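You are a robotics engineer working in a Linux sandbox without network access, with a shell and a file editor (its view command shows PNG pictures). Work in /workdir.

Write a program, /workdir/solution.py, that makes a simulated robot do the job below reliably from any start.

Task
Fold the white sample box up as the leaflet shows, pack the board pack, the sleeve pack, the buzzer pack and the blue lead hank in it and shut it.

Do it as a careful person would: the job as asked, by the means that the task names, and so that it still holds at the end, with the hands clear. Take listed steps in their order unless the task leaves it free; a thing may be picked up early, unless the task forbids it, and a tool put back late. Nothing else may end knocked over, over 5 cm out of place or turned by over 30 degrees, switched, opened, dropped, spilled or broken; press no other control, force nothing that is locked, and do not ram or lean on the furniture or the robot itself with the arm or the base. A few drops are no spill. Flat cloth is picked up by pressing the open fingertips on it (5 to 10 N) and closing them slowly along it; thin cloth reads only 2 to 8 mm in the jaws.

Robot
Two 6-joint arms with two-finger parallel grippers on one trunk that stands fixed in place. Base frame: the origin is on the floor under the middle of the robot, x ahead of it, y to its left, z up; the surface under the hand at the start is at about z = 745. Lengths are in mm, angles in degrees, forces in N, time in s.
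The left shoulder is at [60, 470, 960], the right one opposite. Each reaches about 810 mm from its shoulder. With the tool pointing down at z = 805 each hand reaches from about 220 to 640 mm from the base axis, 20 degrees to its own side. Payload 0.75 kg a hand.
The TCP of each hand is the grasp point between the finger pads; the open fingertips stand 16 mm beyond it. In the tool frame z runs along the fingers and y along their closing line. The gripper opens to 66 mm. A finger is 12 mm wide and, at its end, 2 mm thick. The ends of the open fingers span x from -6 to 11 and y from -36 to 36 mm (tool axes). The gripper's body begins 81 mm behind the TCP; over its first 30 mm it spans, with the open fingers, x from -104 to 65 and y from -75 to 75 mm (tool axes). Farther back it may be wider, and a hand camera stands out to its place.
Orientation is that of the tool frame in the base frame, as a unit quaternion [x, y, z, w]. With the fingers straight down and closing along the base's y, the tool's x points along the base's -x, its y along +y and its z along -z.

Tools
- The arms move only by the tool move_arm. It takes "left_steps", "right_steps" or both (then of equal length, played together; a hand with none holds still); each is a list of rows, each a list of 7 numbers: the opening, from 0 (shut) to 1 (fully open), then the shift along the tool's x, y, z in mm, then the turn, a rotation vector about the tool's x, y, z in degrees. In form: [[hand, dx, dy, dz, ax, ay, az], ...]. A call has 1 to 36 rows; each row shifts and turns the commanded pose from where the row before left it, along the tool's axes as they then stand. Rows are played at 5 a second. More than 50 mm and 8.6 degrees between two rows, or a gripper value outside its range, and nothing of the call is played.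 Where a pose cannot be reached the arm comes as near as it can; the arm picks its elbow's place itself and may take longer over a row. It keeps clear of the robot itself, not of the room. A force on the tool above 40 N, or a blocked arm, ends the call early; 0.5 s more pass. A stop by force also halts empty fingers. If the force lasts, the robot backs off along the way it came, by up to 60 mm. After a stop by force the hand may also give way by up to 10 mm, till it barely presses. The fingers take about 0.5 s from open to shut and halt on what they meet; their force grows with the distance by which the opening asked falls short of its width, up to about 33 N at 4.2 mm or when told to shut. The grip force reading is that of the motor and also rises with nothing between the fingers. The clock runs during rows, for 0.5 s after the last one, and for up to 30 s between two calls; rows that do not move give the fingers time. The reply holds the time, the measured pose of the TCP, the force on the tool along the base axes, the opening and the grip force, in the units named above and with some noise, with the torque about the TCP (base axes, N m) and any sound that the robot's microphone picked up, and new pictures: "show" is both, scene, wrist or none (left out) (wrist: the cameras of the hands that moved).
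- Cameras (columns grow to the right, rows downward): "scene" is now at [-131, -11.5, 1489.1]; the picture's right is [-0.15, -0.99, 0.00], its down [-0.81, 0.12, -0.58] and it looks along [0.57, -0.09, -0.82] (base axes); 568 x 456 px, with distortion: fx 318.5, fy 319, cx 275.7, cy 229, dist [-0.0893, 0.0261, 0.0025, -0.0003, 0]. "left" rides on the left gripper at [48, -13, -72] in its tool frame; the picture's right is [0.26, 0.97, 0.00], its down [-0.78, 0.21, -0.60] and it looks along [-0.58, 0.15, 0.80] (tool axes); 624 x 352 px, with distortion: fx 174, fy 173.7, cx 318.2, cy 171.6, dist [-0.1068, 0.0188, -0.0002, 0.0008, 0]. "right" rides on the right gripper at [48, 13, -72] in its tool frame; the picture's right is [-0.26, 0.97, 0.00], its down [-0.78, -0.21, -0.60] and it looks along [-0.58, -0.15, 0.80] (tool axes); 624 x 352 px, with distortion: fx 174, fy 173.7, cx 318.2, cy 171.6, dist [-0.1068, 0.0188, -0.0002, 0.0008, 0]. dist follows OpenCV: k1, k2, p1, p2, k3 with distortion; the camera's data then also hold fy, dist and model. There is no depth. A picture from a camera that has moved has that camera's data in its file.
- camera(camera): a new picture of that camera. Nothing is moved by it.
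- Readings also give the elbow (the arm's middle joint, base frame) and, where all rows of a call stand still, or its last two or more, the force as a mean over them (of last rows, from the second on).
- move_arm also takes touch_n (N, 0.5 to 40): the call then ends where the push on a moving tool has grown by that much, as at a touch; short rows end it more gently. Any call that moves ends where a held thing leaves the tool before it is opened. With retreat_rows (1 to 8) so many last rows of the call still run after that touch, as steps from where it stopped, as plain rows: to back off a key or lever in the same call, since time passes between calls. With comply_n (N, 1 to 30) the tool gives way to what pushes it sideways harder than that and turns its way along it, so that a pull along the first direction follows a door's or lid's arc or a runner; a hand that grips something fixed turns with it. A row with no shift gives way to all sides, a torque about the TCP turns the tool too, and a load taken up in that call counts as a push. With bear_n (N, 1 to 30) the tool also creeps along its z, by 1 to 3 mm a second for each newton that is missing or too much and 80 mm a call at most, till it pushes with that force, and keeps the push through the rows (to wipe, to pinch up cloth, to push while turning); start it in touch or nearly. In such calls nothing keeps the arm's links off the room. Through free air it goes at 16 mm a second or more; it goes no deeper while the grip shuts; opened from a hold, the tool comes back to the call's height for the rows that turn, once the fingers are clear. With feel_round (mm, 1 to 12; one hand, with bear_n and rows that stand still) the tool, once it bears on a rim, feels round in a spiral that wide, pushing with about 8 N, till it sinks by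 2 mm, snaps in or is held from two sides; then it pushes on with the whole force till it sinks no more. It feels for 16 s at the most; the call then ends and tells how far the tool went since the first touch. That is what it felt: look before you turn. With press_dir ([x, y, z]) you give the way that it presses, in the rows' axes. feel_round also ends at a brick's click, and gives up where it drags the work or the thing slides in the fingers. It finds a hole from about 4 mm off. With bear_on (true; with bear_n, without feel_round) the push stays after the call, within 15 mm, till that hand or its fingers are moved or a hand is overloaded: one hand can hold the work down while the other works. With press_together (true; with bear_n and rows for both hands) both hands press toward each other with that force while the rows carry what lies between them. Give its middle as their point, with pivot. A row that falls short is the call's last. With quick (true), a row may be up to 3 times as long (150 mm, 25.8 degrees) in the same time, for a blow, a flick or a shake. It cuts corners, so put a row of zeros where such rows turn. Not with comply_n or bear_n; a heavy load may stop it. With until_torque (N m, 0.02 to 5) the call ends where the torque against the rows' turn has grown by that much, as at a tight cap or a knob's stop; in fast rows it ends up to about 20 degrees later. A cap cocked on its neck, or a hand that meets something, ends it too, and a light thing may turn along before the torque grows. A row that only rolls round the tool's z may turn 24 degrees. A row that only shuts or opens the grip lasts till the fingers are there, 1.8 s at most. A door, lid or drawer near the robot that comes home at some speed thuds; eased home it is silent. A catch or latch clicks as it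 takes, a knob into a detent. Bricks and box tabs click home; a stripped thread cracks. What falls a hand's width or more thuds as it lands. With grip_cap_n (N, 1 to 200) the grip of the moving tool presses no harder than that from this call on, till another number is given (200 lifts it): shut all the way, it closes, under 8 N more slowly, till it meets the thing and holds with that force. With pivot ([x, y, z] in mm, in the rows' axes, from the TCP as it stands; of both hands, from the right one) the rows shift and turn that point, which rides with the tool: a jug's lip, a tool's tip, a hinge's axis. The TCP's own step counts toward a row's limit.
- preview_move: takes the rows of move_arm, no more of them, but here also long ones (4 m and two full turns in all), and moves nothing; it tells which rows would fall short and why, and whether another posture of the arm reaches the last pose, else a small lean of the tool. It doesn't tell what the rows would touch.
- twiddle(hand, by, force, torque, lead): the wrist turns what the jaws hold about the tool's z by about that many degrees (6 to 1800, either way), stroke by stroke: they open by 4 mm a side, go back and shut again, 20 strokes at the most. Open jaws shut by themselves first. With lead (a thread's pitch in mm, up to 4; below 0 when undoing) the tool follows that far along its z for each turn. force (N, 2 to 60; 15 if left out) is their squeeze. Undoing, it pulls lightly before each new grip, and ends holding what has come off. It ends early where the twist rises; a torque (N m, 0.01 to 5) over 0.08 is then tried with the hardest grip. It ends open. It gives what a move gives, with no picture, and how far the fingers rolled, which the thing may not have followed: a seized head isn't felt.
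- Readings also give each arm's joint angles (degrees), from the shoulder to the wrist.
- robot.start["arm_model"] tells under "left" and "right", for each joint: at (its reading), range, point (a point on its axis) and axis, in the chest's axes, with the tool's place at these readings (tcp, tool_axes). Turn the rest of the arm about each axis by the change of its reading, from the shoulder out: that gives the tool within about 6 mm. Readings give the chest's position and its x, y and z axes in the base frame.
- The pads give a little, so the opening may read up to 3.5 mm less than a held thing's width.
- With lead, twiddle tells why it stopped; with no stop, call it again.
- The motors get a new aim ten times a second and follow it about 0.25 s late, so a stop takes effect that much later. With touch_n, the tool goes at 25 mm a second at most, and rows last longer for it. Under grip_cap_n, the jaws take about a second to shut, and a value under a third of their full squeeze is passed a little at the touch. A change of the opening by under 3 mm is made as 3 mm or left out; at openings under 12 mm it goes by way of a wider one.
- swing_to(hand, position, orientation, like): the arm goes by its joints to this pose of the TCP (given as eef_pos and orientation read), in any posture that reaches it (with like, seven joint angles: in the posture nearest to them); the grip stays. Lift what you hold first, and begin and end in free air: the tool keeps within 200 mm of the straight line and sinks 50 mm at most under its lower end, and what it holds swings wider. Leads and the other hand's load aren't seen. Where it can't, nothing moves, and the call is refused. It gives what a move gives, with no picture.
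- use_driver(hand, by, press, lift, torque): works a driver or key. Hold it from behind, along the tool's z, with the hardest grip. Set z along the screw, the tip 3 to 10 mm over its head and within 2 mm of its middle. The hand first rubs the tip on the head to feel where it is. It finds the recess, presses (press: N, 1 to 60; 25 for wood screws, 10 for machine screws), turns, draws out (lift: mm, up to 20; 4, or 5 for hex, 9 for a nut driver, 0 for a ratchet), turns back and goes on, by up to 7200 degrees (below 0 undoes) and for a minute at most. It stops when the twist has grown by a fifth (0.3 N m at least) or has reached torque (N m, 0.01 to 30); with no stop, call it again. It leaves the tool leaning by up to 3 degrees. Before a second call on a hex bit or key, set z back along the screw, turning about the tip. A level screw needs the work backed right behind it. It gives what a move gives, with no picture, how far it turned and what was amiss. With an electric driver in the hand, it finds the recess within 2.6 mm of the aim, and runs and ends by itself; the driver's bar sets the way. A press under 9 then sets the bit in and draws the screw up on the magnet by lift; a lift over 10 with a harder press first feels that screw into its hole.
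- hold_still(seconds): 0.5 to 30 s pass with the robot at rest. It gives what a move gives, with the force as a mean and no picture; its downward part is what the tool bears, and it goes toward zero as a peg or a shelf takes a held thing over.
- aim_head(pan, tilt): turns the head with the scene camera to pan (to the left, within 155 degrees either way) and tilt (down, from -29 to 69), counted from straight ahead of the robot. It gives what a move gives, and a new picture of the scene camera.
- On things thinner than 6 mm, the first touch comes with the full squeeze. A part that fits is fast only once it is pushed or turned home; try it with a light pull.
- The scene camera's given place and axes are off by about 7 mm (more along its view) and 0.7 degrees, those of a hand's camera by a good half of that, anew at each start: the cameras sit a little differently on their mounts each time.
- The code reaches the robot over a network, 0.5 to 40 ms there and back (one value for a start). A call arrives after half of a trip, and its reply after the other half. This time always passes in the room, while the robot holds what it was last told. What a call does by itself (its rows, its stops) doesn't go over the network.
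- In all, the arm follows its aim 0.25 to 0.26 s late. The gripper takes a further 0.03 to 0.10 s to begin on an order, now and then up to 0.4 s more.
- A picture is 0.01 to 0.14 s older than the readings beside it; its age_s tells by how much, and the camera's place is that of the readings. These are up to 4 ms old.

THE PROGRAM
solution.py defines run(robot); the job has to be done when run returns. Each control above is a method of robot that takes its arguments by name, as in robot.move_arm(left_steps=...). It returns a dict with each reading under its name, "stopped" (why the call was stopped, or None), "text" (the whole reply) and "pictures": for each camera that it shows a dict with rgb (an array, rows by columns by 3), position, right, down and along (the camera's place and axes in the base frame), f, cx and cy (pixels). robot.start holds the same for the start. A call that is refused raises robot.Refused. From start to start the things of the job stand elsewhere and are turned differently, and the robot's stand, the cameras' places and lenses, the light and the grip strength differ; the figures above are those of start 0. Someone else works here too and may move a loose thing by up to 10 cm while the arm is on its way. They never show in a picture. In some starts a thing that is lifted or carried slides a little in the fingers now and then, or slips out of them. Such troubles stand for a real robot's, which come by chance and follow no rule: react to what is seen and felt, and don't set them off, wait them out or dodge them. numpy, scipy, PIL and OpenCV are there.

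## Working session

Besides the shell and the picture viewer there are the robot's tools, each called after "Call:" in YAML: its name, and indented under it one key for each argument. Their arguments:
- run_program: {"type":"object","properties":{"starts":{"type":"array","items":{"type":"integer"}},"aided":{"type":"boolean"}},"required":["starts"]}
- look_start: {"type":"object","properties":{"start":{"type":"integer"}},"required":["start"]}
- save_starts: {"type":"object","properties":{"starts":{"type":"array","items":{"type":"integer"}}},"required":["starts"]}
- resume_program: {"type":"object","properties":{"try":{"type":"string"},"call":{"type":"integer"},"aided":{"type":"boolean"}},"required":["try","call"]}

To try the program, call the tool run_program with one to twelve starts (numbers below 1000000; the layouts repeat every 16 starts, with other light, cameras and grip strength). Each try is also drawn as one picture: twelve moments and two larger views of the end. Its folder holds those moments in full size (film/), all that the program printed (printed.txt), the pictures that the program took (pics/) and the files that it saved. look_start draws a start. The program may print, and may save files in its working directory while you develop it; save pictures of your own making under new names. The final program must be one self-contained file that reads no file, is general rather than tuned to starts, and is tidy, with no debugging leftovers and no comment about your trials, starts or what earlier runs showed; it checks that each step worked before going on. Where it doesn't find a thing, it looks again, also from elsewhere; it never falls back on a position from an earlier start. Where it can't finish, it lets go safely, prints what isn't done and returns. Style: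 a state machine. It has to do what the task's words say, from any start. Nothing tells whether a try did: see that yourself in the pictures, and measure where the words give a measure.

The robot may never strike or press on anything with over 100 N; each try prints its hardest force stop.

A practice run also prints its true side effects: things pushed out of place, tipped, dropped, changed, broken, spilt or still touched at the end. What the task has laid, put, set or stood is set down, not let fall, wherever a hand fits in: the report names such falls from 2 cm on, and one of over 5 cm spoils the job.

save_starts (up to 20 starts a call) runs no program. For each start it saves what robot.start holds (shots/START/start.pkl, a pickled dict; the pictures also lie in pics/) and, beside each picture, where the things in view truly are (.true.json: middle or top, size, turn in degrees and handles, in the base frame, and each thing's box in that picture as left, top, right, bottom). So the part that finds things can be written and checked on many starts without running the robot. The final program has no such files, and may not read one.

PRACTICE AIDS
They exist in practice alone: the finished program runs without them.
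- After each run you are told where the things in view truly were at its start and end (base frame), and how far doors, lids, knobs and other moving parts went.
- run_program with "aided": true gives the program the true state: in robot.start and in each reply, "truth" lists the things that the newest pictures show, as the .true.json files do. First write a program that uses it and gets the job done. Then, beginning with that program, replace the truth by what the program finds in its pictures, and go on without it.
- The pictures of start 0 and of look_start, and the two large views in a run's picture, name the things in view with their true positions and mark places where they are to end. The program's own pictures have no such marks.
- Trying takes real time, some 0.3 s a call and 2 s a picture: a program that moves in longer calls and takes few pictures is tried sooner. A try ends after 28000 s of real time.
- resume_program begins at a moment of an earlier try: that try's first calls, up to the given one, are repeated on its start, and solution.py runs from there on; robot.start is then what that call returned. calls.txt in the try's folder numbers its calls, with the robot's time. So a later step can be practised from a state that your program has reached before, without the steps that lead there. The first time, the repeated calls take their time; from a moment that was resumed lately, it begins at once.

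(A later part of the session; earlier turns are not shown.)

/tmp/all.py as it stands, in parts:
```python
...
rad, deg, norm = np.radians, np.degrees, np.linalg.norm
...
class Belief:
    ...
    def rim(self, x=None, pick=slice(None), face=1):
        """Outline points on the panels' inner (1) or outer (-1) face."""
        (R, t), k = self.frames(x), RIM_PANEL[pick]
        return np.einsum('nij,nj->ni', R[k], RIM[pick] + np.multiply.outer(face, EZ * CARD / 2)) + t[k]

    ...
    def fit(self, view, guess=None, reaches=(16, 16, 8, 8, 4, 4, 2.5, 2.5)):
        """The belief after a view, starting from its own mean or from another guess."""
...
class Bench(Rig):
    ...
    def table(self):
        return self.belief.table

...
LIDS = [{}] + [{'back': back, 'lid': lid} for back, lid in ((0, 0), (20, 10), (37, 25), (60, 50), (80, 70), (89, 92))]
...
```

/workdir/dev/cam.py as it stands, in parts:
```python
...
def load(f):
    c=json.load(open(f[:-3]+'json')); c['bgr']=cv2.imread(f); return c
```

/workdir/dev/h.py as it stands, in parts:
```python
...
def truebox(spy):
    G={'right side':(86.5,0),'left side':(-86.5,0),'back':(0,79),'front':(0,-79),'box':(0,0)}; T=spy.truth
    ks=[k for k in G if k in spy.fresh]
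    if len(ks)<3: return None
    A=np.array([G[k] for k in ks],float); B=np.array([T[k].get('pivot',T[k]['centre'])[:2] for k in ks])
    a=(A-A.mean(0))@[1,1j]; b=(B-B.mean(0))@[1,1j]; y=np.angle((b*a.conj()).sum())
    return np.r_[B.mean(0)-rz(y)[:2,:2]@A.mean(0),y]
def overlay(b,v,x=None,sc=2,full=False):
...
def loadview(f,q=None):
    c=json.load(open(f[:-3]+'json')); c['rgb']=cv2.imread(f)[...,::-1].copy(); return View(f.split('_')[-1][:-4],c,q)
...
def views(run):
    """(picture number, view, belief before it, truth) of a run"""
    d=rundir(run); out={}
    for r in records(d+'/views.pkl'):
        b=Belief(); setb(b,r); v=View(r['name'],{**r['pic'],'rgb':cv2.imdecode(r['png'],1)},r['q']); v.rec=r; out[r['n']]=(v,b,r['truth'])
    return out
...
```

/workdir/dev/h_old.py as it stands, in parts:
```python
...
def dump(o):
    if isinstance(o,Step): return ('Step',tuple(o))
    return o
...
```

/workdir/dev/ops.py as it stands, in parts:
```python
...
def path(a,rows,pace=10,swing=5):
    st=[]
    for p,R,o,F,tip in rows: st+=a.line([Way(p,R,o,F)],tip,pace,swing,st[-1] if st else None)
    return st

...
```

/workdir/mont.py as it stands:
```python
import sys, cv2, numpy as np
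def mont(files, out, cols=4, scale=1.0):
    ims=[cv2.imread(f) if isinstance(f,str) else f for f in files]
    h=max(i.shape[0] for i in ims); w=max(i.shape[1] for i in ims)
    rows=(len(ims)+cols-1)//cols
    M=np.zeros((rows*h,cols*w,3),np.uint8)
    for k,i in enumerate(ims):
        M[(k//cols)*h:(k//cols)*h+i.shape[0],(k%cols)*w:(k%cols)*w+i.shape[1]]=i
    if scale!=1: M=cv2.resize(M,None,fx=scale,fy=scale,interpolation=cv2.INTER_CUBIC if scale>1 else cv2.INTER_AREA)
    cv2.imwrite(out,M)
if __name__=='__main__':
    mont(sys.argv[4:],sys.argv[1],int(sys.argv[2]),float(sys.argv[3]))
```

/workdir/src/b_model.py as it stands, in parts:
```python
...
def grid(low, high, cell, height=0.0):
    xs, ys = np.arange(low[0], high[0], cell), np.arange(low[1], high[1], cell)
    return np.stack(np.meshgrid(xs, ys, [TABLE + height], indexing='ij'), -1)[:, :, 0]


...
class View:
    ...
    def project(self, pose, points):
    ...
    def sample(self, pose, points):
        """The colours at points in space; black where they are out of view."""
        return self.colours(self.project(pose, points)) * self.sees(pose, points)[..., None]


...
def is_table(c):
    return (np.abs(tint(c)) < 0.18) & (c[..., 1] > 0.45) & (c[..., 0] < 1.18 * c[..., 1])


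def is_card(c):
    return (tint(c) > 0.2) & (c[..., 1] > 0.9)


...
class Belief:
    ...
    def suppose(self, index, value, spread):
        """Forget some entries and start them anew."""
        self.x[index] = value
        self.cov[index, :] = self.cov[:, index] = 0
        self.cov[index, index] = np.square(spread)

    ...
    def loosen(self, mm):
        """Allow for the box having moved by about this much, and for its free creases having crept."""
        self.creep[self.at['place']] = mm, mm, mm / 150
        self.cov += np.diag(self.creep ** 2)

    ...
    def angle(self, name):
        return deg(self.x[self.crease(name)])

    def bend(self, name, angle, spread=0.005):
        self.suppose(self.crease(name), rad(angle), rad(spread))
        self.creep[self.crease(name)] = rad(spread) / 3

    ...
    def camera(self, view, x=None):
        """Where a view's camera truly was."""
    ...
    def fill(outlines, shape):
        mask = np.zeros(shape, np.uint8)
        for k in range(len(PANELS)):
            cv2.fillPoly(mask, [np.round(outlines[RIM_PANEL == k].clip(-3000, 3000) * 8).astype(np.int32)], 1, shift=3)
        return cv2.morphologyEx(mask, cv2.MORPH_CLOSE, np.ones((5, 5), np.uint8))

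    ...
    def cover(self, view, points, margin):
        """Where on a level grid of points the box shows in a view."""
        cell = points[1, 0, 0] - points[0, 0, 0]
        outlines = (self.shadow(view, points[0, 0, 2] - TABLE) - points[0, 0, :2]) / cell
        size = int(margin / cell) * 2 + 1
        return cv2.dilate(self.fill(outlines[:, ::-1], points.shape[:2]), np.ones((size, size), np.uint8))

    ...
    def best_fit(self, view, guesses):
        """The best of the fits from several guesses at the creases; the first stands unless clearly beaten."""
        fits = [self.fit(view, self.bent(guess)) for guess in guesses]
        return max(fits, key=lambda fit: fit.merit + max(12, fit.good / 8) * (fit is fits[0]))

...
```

View /tmp/a.png

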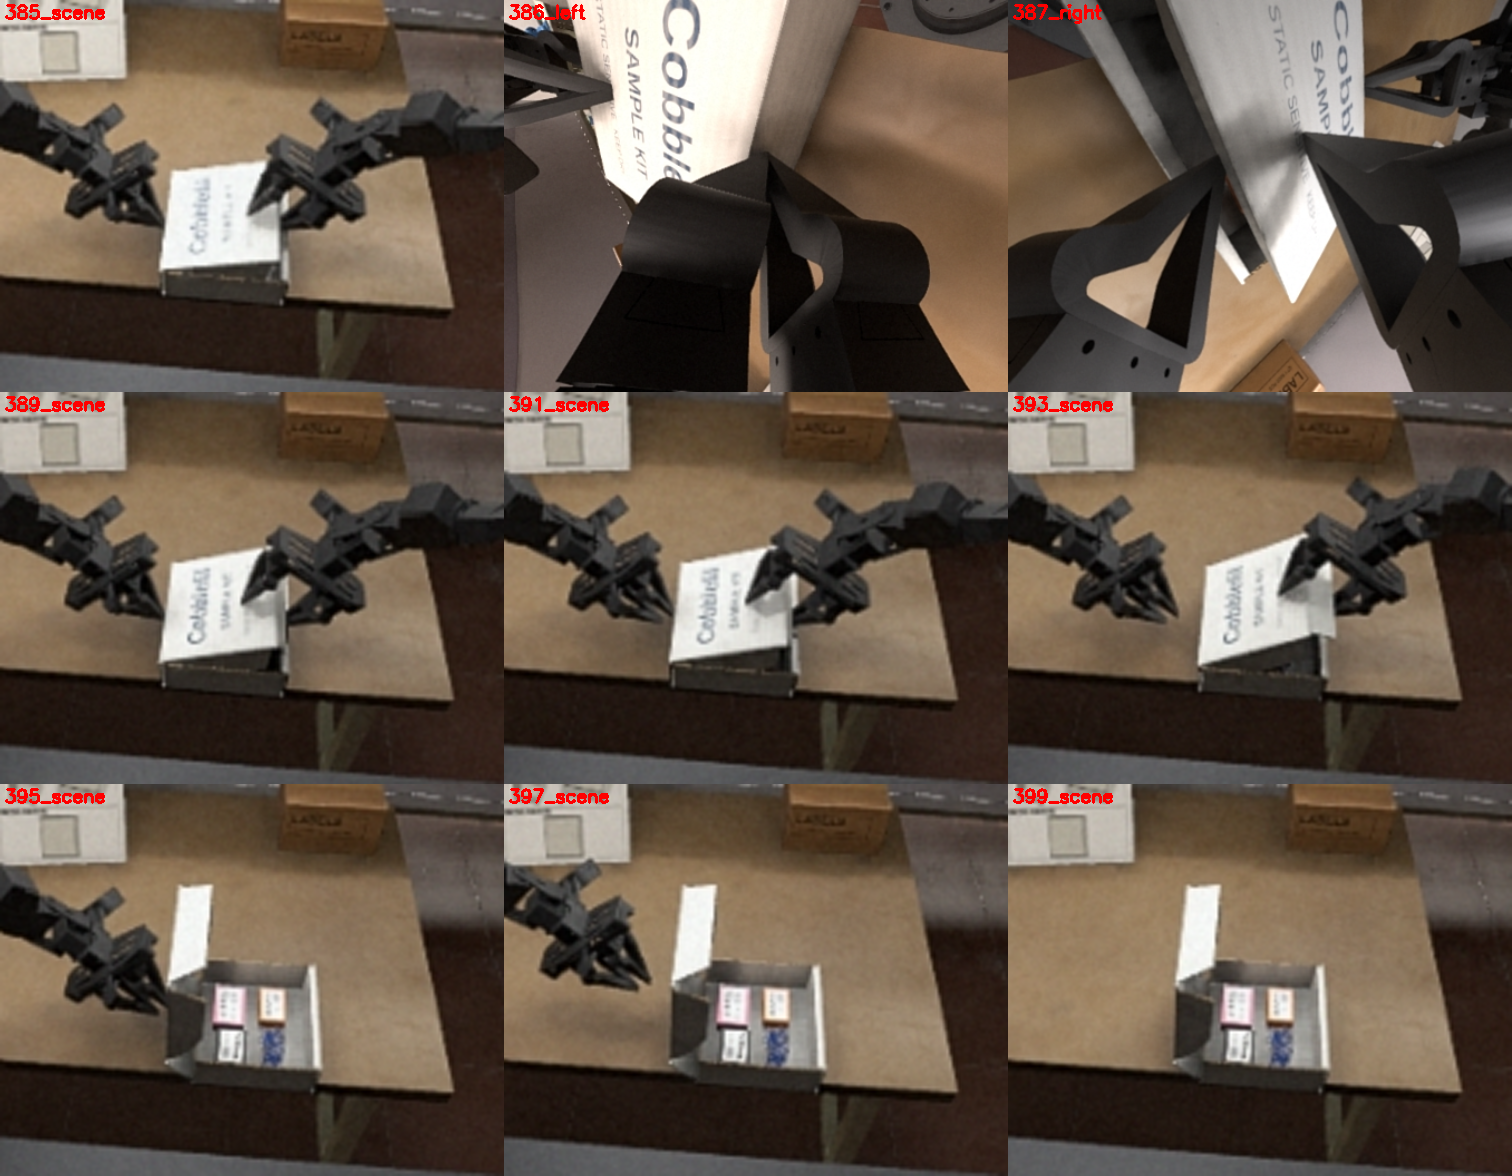

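```bash
cd /workdir && grep -l "held thing left" runs/*/printed.txt runs/*/log.txt 2>/dev/null | head -40; grep -h "held thing left" runs/*/printed.txt | cut -c1-110 | sed 's/call [0-9]*//; s/row [0-9]*//' | sort | uniq -c
cat > /tmp/o.py <<'E'
import sys; sys.path.insert(0,'/workdir/dev')
from h import *
Vs=views('113'); v,b,T=Vs[350]; ims=[]
def crop(im): return cv2.resize(im[150*4:290*4,205*4:385*4],None,fx=.7,fy=.7,interpolation=cv2.INTER_AREA)
b.loosen(12)
for n in('back','lid'): b.bend(n,b.angle(n),7)
f=b.best_fit(v,LIDS); print(f.good,f.bad,f.x[:3],deg(f.x[b.at['creases']])); ims.append(crop(overlay(b,v,f.x,4,True)))
c=copy.deepcopy(b); c.suppose(c.at['place'],(406,-60,0),(15,15,.1)); f=c.best_fit(v,LIDS); print(f.good,f.bad,f.x[:3],deg(f.x[b.at['creases']])); ims.append(crop(overlay(b,v,f.x,4,True)))
v=loadview('/workdir/runs/111_start870013/pics/404_scene.png')
for n,a in (('back',89),('lid',92),('flap',88)): b.bend(n,a)
for n in('back','lid'): b.bend(n,b.angle(n),7)
for y in (-20,-60,-100):
    c=copy.deepcopy(b); c.suppose(c.at['place'],(410,y,0),(7,7,.05)); f=c.best_fit(v,LIDS); print(f.good,f.bad,f.x[:3],deg(f.x[b.at['creases']])); ims.append(crop(overlay(b,v,f.x,4,True)))
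c=copy.deepcopy(b); c.suppose(c.at['place'],(410,-60,0),(7,7,.05)); f=c.fit(v); print(f.good,f.bad,f.x[:3],deg(f.x[b.at['creases']])); ims.append(crop(overlay(b,v,f.x,4,True)))
cv2.imwrite('/tmp/a.png',np.vstack([np.hstack(ims[:3]),np.hstack(ims[3:])]))
E
python3 /tmp/o.py
```

```text
runs/041_start9/printed.txt
runs/054_start8/printed.txt
runs/059_start27/printed.txt
runs/059_start31/printed.txt
runs/060_start27/printed.txt
runs/066_start108/printed.txt
runs/095_start41201/printed.txt
runs/096_start41201/printed.txt
runs/109_start161/printed.txt
runs/109_start680010/printed.txt
runs/110_start840014/printed.txt
runs/111_start870013/printed.txt
runs/054_start8/log.txt
runs/059_start27/log.txt
runs/059_start31/log.txt
runs/060_start27/log.txt
runs/066_start108/log.txt
runs/095_start41201/log.txt
runs/096_start41201/log.txt
runs/109_start161/log.txt
runs/109_start680010/log.txt
runs/113_start870013/log.txt
      1 TROUBLE a move ended early: stopped in  (right hand): the held thing left the tool; the commanded pose is
      4 TROUBLE in clear : a move ended early: stopped in  (right hand): the held thing left the tool; the
      1 TROUBLE in fill : a move ended early: stopped in  (right hand): the held thing left the tool; the
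      3 TROUBLE in roll : a move ended early: stopped in  (right hand): the held thing left the tool; the
      1 TROUBLE in sides : a move ended early: stopped in  (left hand): the held thing left the tool; th
      1 clear: a move ended early: stopped in  (right hand): the held thing left the tool; the commanded pose is 
      1 shut: a move ended early: stopped in  (right hand): the held thing left the tool; the commanded pose is n
138 7 [406.7 -12.7  -0. ] [89.6 89.  90.  60.3 45.5 61.9 89.7 87.5 86.6 90.5 88.7 87.  87.4 92.5]
133 8 [405.6 -56.3  -0. ] [89.6 89.  90.  51.2 40.7 69.5 89.7 87.6 86.6 90.5 88.8 87.  87.4 92.4]
44 82 [411.  -22.2  -0. ] [89.6 89.  90.  62.3 49.5 88.  89.9 87.7 86.6 90.4 88.9 87.  87.4 92.5]
141 7 [410.6 -71.7  -0. ] [89.6 89.  90.  50.8 44.1 88.  89.8 87.7 86.6 90.4 89.  87.  87.4 92.5]
137 1 [ 410.6 -102.1   -0. ] [89.6 89.  90.  45.4 39.3 88.  89.7 87.7 86.6 90.4 89.  87.  87.4 92.4]
58 44 [410.5 -52.4   0. ] [89.6 89.  90.  86.9 96.7 88.  89.8 87.7 86.6 90.4 89.  87.  87.4 92.5]
```

View /tmp/a.png

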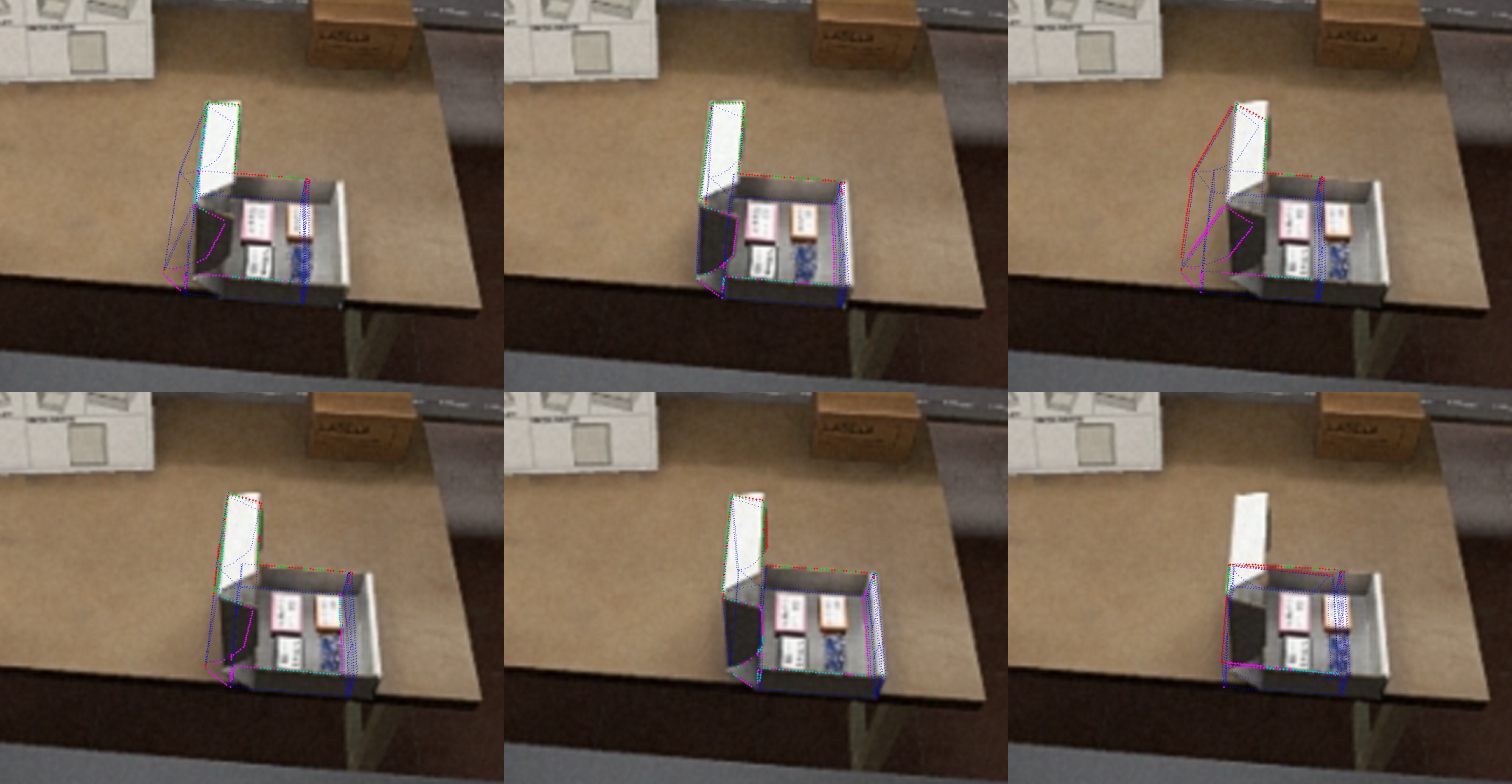

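```bash
cd /workdir && ls runs/*/views.pkl | wc -l; ls runs/*/views.pkl | sed 's/runs.//; s/_.*//' | uniq -c | tail -30 | tr '\n' ';'; cat > dev/area.py <<'E'
"""area.py RUNS...: redo the recorded sights, and save their area measures"""
import sys; sys.path.insert(0,'/workdir/dev')
from h import *
def measures(b,v,x):
    m=b.fill(v.project(b.camera(v,x),b.rim(x)),v.image.shape[:2]); k=5 if v.name=='scene' else 13
    ins=cv2.erode(m,np.ones((k,k),np.uint8))>0; out=(cv2.dilate(m,np.ones((5*k,5*k),np.uint8))>0)&(cv2.dilate(m,np.ones((k,k),np.uint8))==0)
    return ins.sum(),is_table(v.image[ins]).sum(),out.sum(),is_card(v.image[out]).sum()
def truthbox(T):
    class S: truth=T; fresh=set(T)
    return truebox(S)
if __name__=='__main__':
    rows=[]
    for d in [d for r in sys.argv[2:] for d in sorted(glob.glob(f'/workdir/runs/{r}*'))]:
        if not os.path.exists(d+'/views.pkl'): continue
        for n,(v,b,T) in views(d).items():
            a=v.rec.get('args')
            if a is None or not b.calibrated: continue
            g=a.get('guesses',({},)); mv=a.get('moved'); b.loosen((3 if v.rec['held'] else 6) if mv is None else mv)
            for k in set().union(*g): b.bend(k,b.angle(k),7)
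            f=b.best_fit(v,g); t=truthbox(T)
            rows.append((d[14:],n,v.name,v.rec['site'].split(':')[0],f.sound,f.good,f.bad,np.nan if t is None else norm(f.x[:2]-t[:2]),*measures(b,v,f.x)))
    pickle.dump(rows,open(sys.argv[1],'wb'))
E
(python3 dev/area.py /tmp/ar1.pkl 109 112 095 096 & python3 dev/area.py /tmp/ar2.pkl 089 091 113; wait) 2>&1 | tail
```

```text
153
      1 073;      1 074;      1 075;      1 076;      1 077;      8 078;      1 079;      1 081;      1 084;      1 085;      1 086;      1 087;      1 088;      6 089;      1 090;     12 091;      4 094;      6 095;      1 096;      1 101;      1 102;      1 103;      1 104;      1 105;      1 106;      1 107;      1 108;      8 109;      1 112;      1 113;
```

```bash
cd /workdir && cat > /tmp/s.py <<'E'
import pickle,numpy as np
from collections import defaultdict
R=pickle.load(open('/tmp/ar1.pkl','rb'))+pickle.load(open('/tmp/ar2.pkl','rb')); np.set_printoptions(precision=3,suppress=True,linewidth=200)
G=defaultdict(list)
for r in R:
    if r[4]: G[r[2]=='scene',r[3]].append(r)
for k in sorted(G):
    a=np.array([(r[9]/max(1,r[8]),r[11]/max(1,r[10]),r[7]) for r in G[k]]); print(k,len(a),'in',np.percentile(a[:,0],[50,95,100]),'out',np.percentile(a[:,1],[50,95,100]),'err',np.nanmax(a[:,2]).round() if np.isfinite(a[:,2]).any() else '')
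for r in R:
    if r[2]=='scene' and r[4] and (r[9]>.04*r[8] or r[7]>14): print(r[:7],round(r[7]),round(r[9]/r[8],3),round(r[11]/r[10],3))
print('unsound',[(r[0],r[1],r[2],r[3],r[5],r[6]) for r in R if not r[4]][:60])
E
python3 /tmp/s.py
```

```text
(False, 'find_inside') 82 in [0.005 0.009 0.014] out [0.029 0.108 0.144] err 9.0
(False, 'fold_ear') 113 in [0.001 0.009 0.012] out [0.01  0.063 0.16 ] err 8.0
(False, 'front') 39 in [0.    0.    0.013] out [0.115 0.212 0.222] err 8.0
(False, 'hold_front') 19 in [0.    0.001 0.001] out [0.011 0.077 0.087] err 7.0
(False, 'hold_side') 30 in [0.012 0.014 0.015] out [0.143 0.205 0.211] err 9.0
(False, 'lock') 8 in [0. 0. 0.] out [0.015 0.038 0.038] err 5.0
(False, 'pin') 29 in [0.    0.002 0.003] out [0.003 0.038 0.058] err 8.0
(False, 'push_over') 56 in [0.    0.001 0.001] out [0.005 0.182 0.214] err 8.0
(False, 'raise_side') 246 in [0.    0.    0.001] out [0.033 0.229 0.258] err 8.0
(False, 'roll') 30 in [0.    0.002 0.028] out [0.101 0.177 0.197] err 8.0
(False, 'scoop_front') 9 in [0. 0. 0.] out [0.157 0.21  0.236] err 7.0
(False, 'seat') 20 in [0.001 0.001 0.002] out [0.012 0.062 0.062] err 8.0
(False, 'shut') 19 in [0.006 0.014 0.05 ] out [0.294 0.341 0.373] err 7.0
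(False, 'sides') 66 in [0. 0. 0.] out [0.003 0.225 0.295] err 8.0
(False, 'slide_home') 35 in [0.    0.001 0.004] out [0.004 0.067 0.125] err 6.0
(False, 'square') 54 in [0.001 0.02  0.032] out [0.006 0.214 0.247] err 9.0
(False, 'stow') 67 in [0.004 0.009 0.014] out [0.036 0.113 0.164] err 10.0
(True, 'back') 20 in [0.04  0.058 0.06 ] out [0.162 0.209 0.232] err 6.0
(True, 'bend_flap') 20 in [0.014 0.064 0.065] out [0.112 0.166 0.185] err 10.0
(True, 'bring') 114 in [0.008 0.074 0.096] out [0.053 0.185 0.201] err 10.0
(True, 'clear') 68 in [0.    0.001 0.001] out [0.013 0.175 0.214] err 7.0
(True, 'exp') 1 in [0.156 0.156 0.156] out [0.1 0.1 0.1] err 51.0
(True, 'fold_wing') 80 in [0.007 0.056 0.058] out [0.044 0.196 0.236] err 9.0
(True, 'front') 9 in [0.001 0.019 0.022] out [0.    0.007 0.007] err 6.0
(True, 'hold_front') 1 in [0.001 0.001 0.001] out [0.009 0.009 0.009] err 1.0
(True, 'inspect') 19 in [0.023 0.121 0.128] out [0.    0.002 0.006] err 9.0
(True, 'seat') 1 in [0.097 0.097 0.097] out [0.175 0.175 0.175] err 5.0
(True, 'see_flap') 20 in [0.006 0.054 0.058] out [0.092 0.15  0.162] err 8.0
(True, 'shut') 19 in [0.02  0.063 0.071] out [0.124 0.184 0.189] err 6.0
(True, 'sides') 37 in [0.    0.001 0.001] out [0.016 0.166 0.211] err 7.0
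(True, 'slide_home') 2 in [0.001 0.001 0.001] out [0.005 0.008 0.009] err 3.0
(True, 'step') 18 in [0.005 0.097 0.097] out [0.009 0.173 0.173] err 6.0
(True, 'stow') 12 in [0.01  0.065 0.1  ] out [0.047 0.143 0.175] err 6.0
('096_start41201', 250, 'scene', 'back', True, 193, 12) 2 0.041 0.163
('089_start201', 241, 'scene', 'back', True, 189, 11) 2 0.045 0.122
('089_start203', 232, 'scene', 'back', True, 178, 8) 6 0.055 0.191
('089_start203', 257, 'scene', 'fold_wing', True, 152, 5) 9 0.054 0.14
('089_start203', 260, 'scene', 'see_flap', True, 143, 5) 8 0.044 0.139
('089_start203', 267, 'scene', 'bend_flap', True, 151, 5) 10 0.064 0.16
('089_start203', 269, 'scene', 'bring', True, 152, 6) 10 0.063 0.164
('089_start203', 271, 'scene', 'bring', True, 152, 6) 10 0.075 0.141
('089_start203', 276, 'scene', 'seat', True, 185, 1) 5 0.097 0.175
('089_start203', 286, 'scene', 'bring', True, 184, 3) 5 0.089 0.173
('089_start203', 295, 'scene', 'stow', True, 190, 9) 5 0.1 0.175
('089_start203', 340, 'scene', 'step', True, 201, 2) 5 0.097 0.173
('089_start203', 342, 'scene', 'bring', True, 205, 3) 5 0.096 0.173
('089_start203', 385, 'scene', 'step', True, 201, 3) 5 0.094 0.173
('089_start203', 387, 'scene', 'bring', True, 197, 4) 5 0.095 0.173
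('089_start203', 430, 'scene', 'step', True, 209, 5) 5 0.093 0.173
('089_start203', 432, 'scene', 'bring', True, 209, 3) 5 0.094 0.172
('089_start203', 475, 'scene', 'step', True, 216, 3) 5 0.096 0.172
('089_start206', 201, 'scene', 'back', True, 152, 4) 1 0.054 0.204
('089_start206', 216, 'scene', 'fold_wing', True, 140, 3) 1 0.045 0.224
('089_start206', 226, 'scene', 'fold_wing', True, 133, 0) 3 0.047 0.152
('089_start206', 236, 'scene', 'bend_flap', True, 138, 2) 2 0.054 0.164
('089_start206', 238, 'scene', 'bring', True, 143, 3) 2 0.055 0.165
('089_start206', 301, 'scene', 'bring', True, 125, 19) 0 0.052 0.201
('091_start119612', 230, 'scene', 'back', True, 179, 7) 4 0.045 0.172
('091_start142014', 221, 'scene', 'back', True, 178, 8) 2 0.056 0.207
('091_start142014', 224, 'scene', 'fold_wing', True, 232, 5) 0 0.057 0.088
('091_start142014', 236, 'scene', 'fold_wing', True, 163, 5) 1 0.05 0.226
('091_start142014', 246, 'scene', 'fold_wing', True, 154, 2) 3 0.057 0.149
('091_start142014', 249, 'scene', 'see_flap', True, 153, 5) 2 0.053 0.148
('091_start142014', 256, 'scene', 'bend_flap', True, 168, 2) 1 0.06 0.163
('091_start142014', 258, 'scene', 'bring', True, 169, 2) 1 0.06 0.163
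('091_start142014', 260, 'scene', 'bring', True, 185, 4) 2 0.056 0.13
('091_start142014', 274, 'scene', 'bring', True, 190, 2) 1 0.06 0.17
('091_start142014', 321, 'scene', 'bring', True, 152, 11) 2 0.064 0.173
('091_start142014', 325, 'scene', 'shut', True, 192, 4) 2 0.062 0.167
('091_start142014', 341, 'scene', 'inspect', True, 190, 2) 3 0.103 0.0
('091_start153215', 228, 'scene', 'back', True, 164, 7) 1 0.06 0.168
('091_start30000', 230, 'scene', 'back', True, 150, 6) 2 0.058 0.232
('091_start30000', 233, 'scene', 'fold_wing', True, 212, 4) 2 0.052 0.056
('091_start30000', 245, 'scene', 'fold_wing', True, 141, 6) 2 0.054 0.236
('091_start30000', 255, 'scene', 'fold_wing', True, 147, 2) 4 0.057 0.166
('091_start30000', 258, 'scene', 'see_flap', True, 149, 2) 3 0.051 0.162
('091_start30000', 265, 'scene', 'bend_flap', True, 155, 3) 4 0.064 0.185
('091_start30000', 267, 'scene', 'bring', True, 156, 4) 4 0.064 0.186
('091_start30000', 269, 'scene', 'bring', True, 151, 4) 2 0.06 0.159
('091_start30000', 283, 'scene', 'bring', True, 215, 3) 2 0.057 0.188
('091_start30000', 330, 'scene', 'bring', True, 154, 6) 3 0.057 0.185
('091_start30000', 334, 'scene', 'shut', True, 198, 2) 3 0.062 0.182
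('091_start30000', 350, 'scene', 'inspect', True, 182, 3) 2 0.12 0.002
('091_start74805', 200, 'scene', 'back', True, 186, 9) 2 0.058 0.168
('091_start74805', 203, 'scene', 'fold_wing', True, 229, 3) 2 0.056 0.051
('091_start74805', 213, 'scene', 'fold_wing', True, 226, 1) 3 0.044 0.043
('091_start74805', 215, 'scene', 'fold_wing', True, 163, 7) 2 0.055 0.148
('091_start74805', 225, 'scene', 'fold_wing', True, 167, 4) 4 0.058 0.083
('091_start74805', 228, 'scene', 'see_flap', True, 162, 6) 4 0.058 0.079
('091_start74805', 235, 'scene', 'bend_flap', True, 167, 6) 4 0.065 0.112
('091_start74805', 237, 'scene', 'bring', True, 164, 6) 4 0.065 0.114
('091_start74805', 239, 'scene', 'bring', True, 176, 7) 3 0.06 0.155
('091_start74805', 253, 'scene', 'bring', True, 228, 9) 2 0.074 0.199
('091_start74805', 304, 'scene', 'bring', True, 157, 16) 3 0.081 0.196
('091_start74805', 308, 'scene', 'shut', True, 203, 7) 4 0.071 0.189
('091_start74805', 324, 'scene', 'inspect', True, 198, 0) 3 0.128 0.0
('091_start97208', 215, 'scene', 'back', True, 194, 5) 1 0.044 0.148
('113_start870013', 350, 'scene', 'exp', True, 138, 7) 51 0.156 0.1
unsound [('109_start203', 183, 'left', 'hold_side', 120, 36), ('109_start30000', 142, 'left', 'square', 67, 30), ('089_start201', 225, 'right', 'hold_front', 72, 22), ('089_start203', 148, 'left', 'square', 94, 46), ('091_start119612', 199, 'right', 'slide_home', 47, 42), ('091_start52402', 283, 'right', 'stow', 48, 16), ('091_start52402', 285, 'right', 'stow', 42, 19), ('091_start52402', 288, 'right', 'stow', 47, 17), ('091_start52402', 316, 'right', 'stow', 56, 17), ('091_start52402', 318, 'right', 'stow', 48, 19), ('091_start52402', 321, 'right', 'stow', 57, 18), ('091_start86006', 225, 'right', 'slide_home', 119, 36), ('091_start86006', 306, 'right',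 'stow', 52, 19), ('091_start86006', 329, 'right', 'stow', 57, 19), ('091_start86006', 333, 'right', 'find_inside', 57, 22)]
```

```bash
cd /workdir && cat > dev/area.py <<'E'
"""area.py OUT RUNS...: redo the recorded head-camera sights from true and shifted places, and save their area measures"""
import sys; sys.path.insert(0,'/workdir/dev')
from h import *
def measures(b,v,x,cell=3.):
    c=copy.copy(b); c.x=x
    pts=grid(x[:2]-(260,300),x[:2]+(420,420),cell); col=v.sample(b.camera(v,x),pts); m=c.cover(v,pts,0)
    k=lambda mm:np.ones((int(mm/cell)*2+1,)*2,np.uint8)
    ins=cv2.erode(m,k(6))>0; out=(cv2.dilate(m,k(40))>0)&(cv2.dilate(m,k(9))==0)&(pts[...,0]<b.table.foot-10)&(pts[...,0]>b.table.near+10)
    t=is_table(col)
    return [a*cell*cell/100 for a in (ins.sum(),(t&ins&(col[...,1]>.6)).sum(),(t&ins&(col[...,1]>.7)).sum(),(t&ins&(col[...,1]>.8)).sum(),out.sum(),(is_card(col)&out).sum())]
def truthbox(T):
    class S: truth=T; fresh=set(T)
    return truebox(S)
if __name__=='__main__':
    rows=[]; rng=np.random.default_rng(0)
    for d in [d for r in sys.argv[2:] for d in sorted(glob.glob(f'/workdir/runs/{r}*'))]:
        if not os.path.exists(d+'/views.pkl'): continue
        for n,(v,b0,T) in views(d).items():
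            a=v.rec.get('args'); t=truthbox(T)
            if a is None or not b0.calibrated or v.name!='scene' or t is None: continue
            for sh in ((0,0),(rng.normal()*8,rng.choice([-1,1])*rng.uniform(25,60)),rng.normal(size=2)*35):
                b=copy.deepcopy(b0); b.x[:2]+=sh
                g=a.get('guesses',({},)); mv=a.get('moved'); b.loosen((3 if v.rec['held'] else 6) if mv is None else mv)
                if sh[1] and b.angle('back')>10: g=[{}]+[{'back':b.angle('back')+k,'lid':b.angle('lid')+k/2} for k in (-15,15)]
                for k in set().union(*g): b.bend(k,b.angle(k),7)
                f=b.best_fit(v,g)
                rows.append((d[14:],n,bool(sh[1]),v.rec['site'].split(':')[0],f.sound,f.good,f.bad,norm(f.x[:2]-t[:2]),*measures(b,v,f.x)))
    pickle.dump(rows,open(sys.argv[1],'wb'))
E
(python3 dev/area.py /tmp/ar1.pkl 109 112 095 096 089 & python3 dev/area.py /tmp/ar2.pkl 091 113; wait) 2>&1 | tail
cat > /tmp/s.py <<'E'
import pickle,numpy as np
from collections import defaultdict
R=pickle.load(open('/tmp/ar1.pkl','rb'))+pickle.load(open('/tmp/ar2.pkl','rb')); np.set_printoptions(precision=1,suppress=True,linewidth=200)
G=defaultdict(list)
for r in R:
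    if r[4] and r[7]<11: G[r[3]].append(r)
for k in sorted(G):
    a=np.array([r[8:] for r in G[k]]); print(k,len(a),'median',np.median(a,0),'max',a.max(0))
F=[r for r in R if r[4] and r[7]>14]; print(len(F),'false of',sum(r[2] for r in R))
for r in F[:60]: print(r[:7],round(r[7]),np.array(r[8:]))
E
python3 /tmp/s.py
```

```text
Still running in the background as job /tmp/bash_jobs.1000/84c165378dee (pid 16845).
```

```bash
cd /workdir && grep -h -B3 "TROUBLE in roll.*held thing" runs/*/log.txt | tr -s ' ' | cut -c1-170 | head -20; cat src/a_base.py | sed -n 1,22p
```

```text
[281] roll:1451 SEE right (142, 2) [374.5 27.3 -0.4] err [2.6 8.3 1. ] fw=40/45 top=43/25 in=53/66 rfe=88/88 lfe=87/87
[282] roll:1467 r [ 9.8 -86. 36.7] lag [0.2 3. 3.3] o 65.9 F 18 fw=79 top=25 in=66 bw=2 lid?=-1 lw?=1
[283] roll:1469 r [ 9.9 -56.7 33.3] lag [0. 0. 0.] o 45.2 F 5 fw=65 top=19 in=97 bw=2 lid?=-1 lw?=1
TROUBLE in roll call 283: a move ended early: stopped in row 5 (right hand): the held thing left the tool; the commanded pose is now the measured one [1469, 813, 807]
--
[263] roll:1451 SEE right (101, 23) [377.8 25.7 0.2] err [ 1.7 -0.3 -0.5] fw=48/51 top=84/53 in=105/0 rfe=87/88 lfe=87/87
[264] roll:1467 r [ 9.6 -85.1 37.8] lag [0.4 2.1 2.2] o 65.9 F 18 fw=82 top=53 in=2 lw?=1
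[265] roll:1469 r [ 9.3 -57.8 33.1] lag [0. 0. 0.] o 45.4 F 8 fw=66 top=53 in=1 lw?=1
TROUBLE in roll call 265: a move ended early: stopped in row 6 (right hand): the held thing left the tool; the commanded pose is now the measured one [1469, 813, 807]
--
[249] roll:1472 r [ -3.7 -68.1 60.7] lag [ 3.7 -3.4 -0.2] o 50.0 F 11 fw=90 top=53 in=34 ls=90 rs=90
[250] roll:1474 r [ -4.4 -56.9 44.9] lag [ 4.4 -4.1 2.1] o 46.2 F 18 fw=90 top=60 in=35 ls=90 rs=90
[251] roll:1476 r [ -0.7 -60.5 31.6] lag [0. 0. 0.] o 32.9 F 5 fw=90 top=86 in=47 ls=90 rs=90
TROUBLE in roll call 251: a move ended early: stopped in row 7 (right hand): the held thing left the tool; the commanded pose is now the measured one [1476, 819, 813]
import contextlib
import copy
from collections import Counter, namedtuple

import numpy as np
import cv2
from scipy.ndimage import map_coordinates
from scipy.spatial.transform import Rotation

rad, deg, norm = np.radians, np.degrees, np.linalg.norm
TABLE = 745.0


class Trouble(Exception):
    """A step did not come off."""


# ---------------------------------------------------------------- geometry

def V(*a):
    return np.array(a, float)
```

```bash
cat /tmp/bash_jobs.1000/84c165378dee/stdout | cut -c1-150
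```

```text
back 25 median [761.8   1.4   0.    0.  375.4   2.2] max [786.8  27.7   6.1   0.6 422.    9.8]
bend_flap 23 median [673.6   0.8   0.1   0.  367.1   0.5] max [695.7   5.6   1.7   1.4 411.1  10.4]
bring 224 median [672.7   1.2   0.3   0.  378.9   0.3] max [1044.5   12.     6.8    6.3  535.3   15.3]
clear 179 median [1140.     0.     0.     0.   396.3    0. ] max [1151.5    0.9    0.9    0.9  499.6   14.8]
fold_wing 101 median [737.2   0.7   0.1   0.  389.5   0.5] max [826.4   7.6   1.9   1.8 506.3   5.9]
front 14 median [919.3   0.1   0.    0.  477.1   0. ] max [924.2   2.2   0.5   0.5 528.8   0. ]
hold_front 3 median [773.    0.    0.    0.  424.9   6.8] max [773.5   0.    0.    0.  425.    6.9]
inspect 35 median [336.1   2.    1.    0.  263.4   0. ] max [341.    8.6   3.2   1.1 300.6   1.9]
seat 2 median [645.9   5.8   1.3   0.  378.2   0.3] max [646.1   5.9   1.6   0.  379.6   0.3]
see_flap 23 median [746.    0.5   0.    0.  379.8   0.7] max [756.3   2.6   0.5   0.5 415.1   3.6]
shut 24 median [669.7   4.5   2.    1.2 367.8   0. ] max [685.5   9.    6.    5.  410.9  12.2]
sides 96 median [1140.     0.     0.     0.   396.2    0. ] max [1164.4    0.9    0.9    0.9  516.7    0.8]
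slide_home 3 median [783.    0.2   0.    0.  427.1   0. ] max [785.2   0.4   0.    0.  427.3   3.6]
step 49 median [945.9   0.5   0.    0.  382.2   0. ] max [1163.5    8.     3.5    0.2  516.7   10.1]
stow 23 median [671.7   1.8   0.7   0.3 382.1   6.7] max [673.8  13.2   9.6   5.3 404.3  15.9]
11 false of 882
('112_start870013', 267, True, 'bring', True, 109, 16) 21 [690.7  23.8  12.7  10.  350.1   0. ]
('089_start206', 214, True, 'fold_wing', True, 136, 26) 20 [632.   10.3   9.2   8.1 402.4   2.4]
('089_start206', 216, True, 'fold_wing', True, 85, 24) 23 [837.1  13.6   7.4   7.1 346.3   0.7]
('089_start206', 238, True, 'bring', True, 71, 21) 25 [724.5  20.7  10.3   8.9 336.1   0.6]
('089_start206', 321, True, 'inspect', True, 183, 19) 17 [318.9   8.6   6.5   4.8 294.4  25.4]
('089_start215', 244, True, 'fold_wing', True, 136, 23) 21 [638.5   5.3   5.    4.3 373.9   0.5]
('091_start130813', 270, True, 'see_flap', True, 132, 17) 15 [728.4   3.    3.    3.  370.4   0.8]
('091_start153215', 348, True, 'inspect', True, 163, 43) 22 [369.2  23.9  21.5  20.  309.7   0. ]
('091_start97208', 228, True, 'fold_wing', True, 106, 25) 21 [695.6  15.3  13.8   9.4 468.6   1.3]
('091_start97208', 335, True, 'inspect', True, 182, 33) 22 [368.1  23.2  21.2  19.1 309.7   0. ]
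('113_start870013', 350, False, 'exp', True, 138, 7) 51 [470.1  72.4  68.   55.7 285.8  41.3]
```

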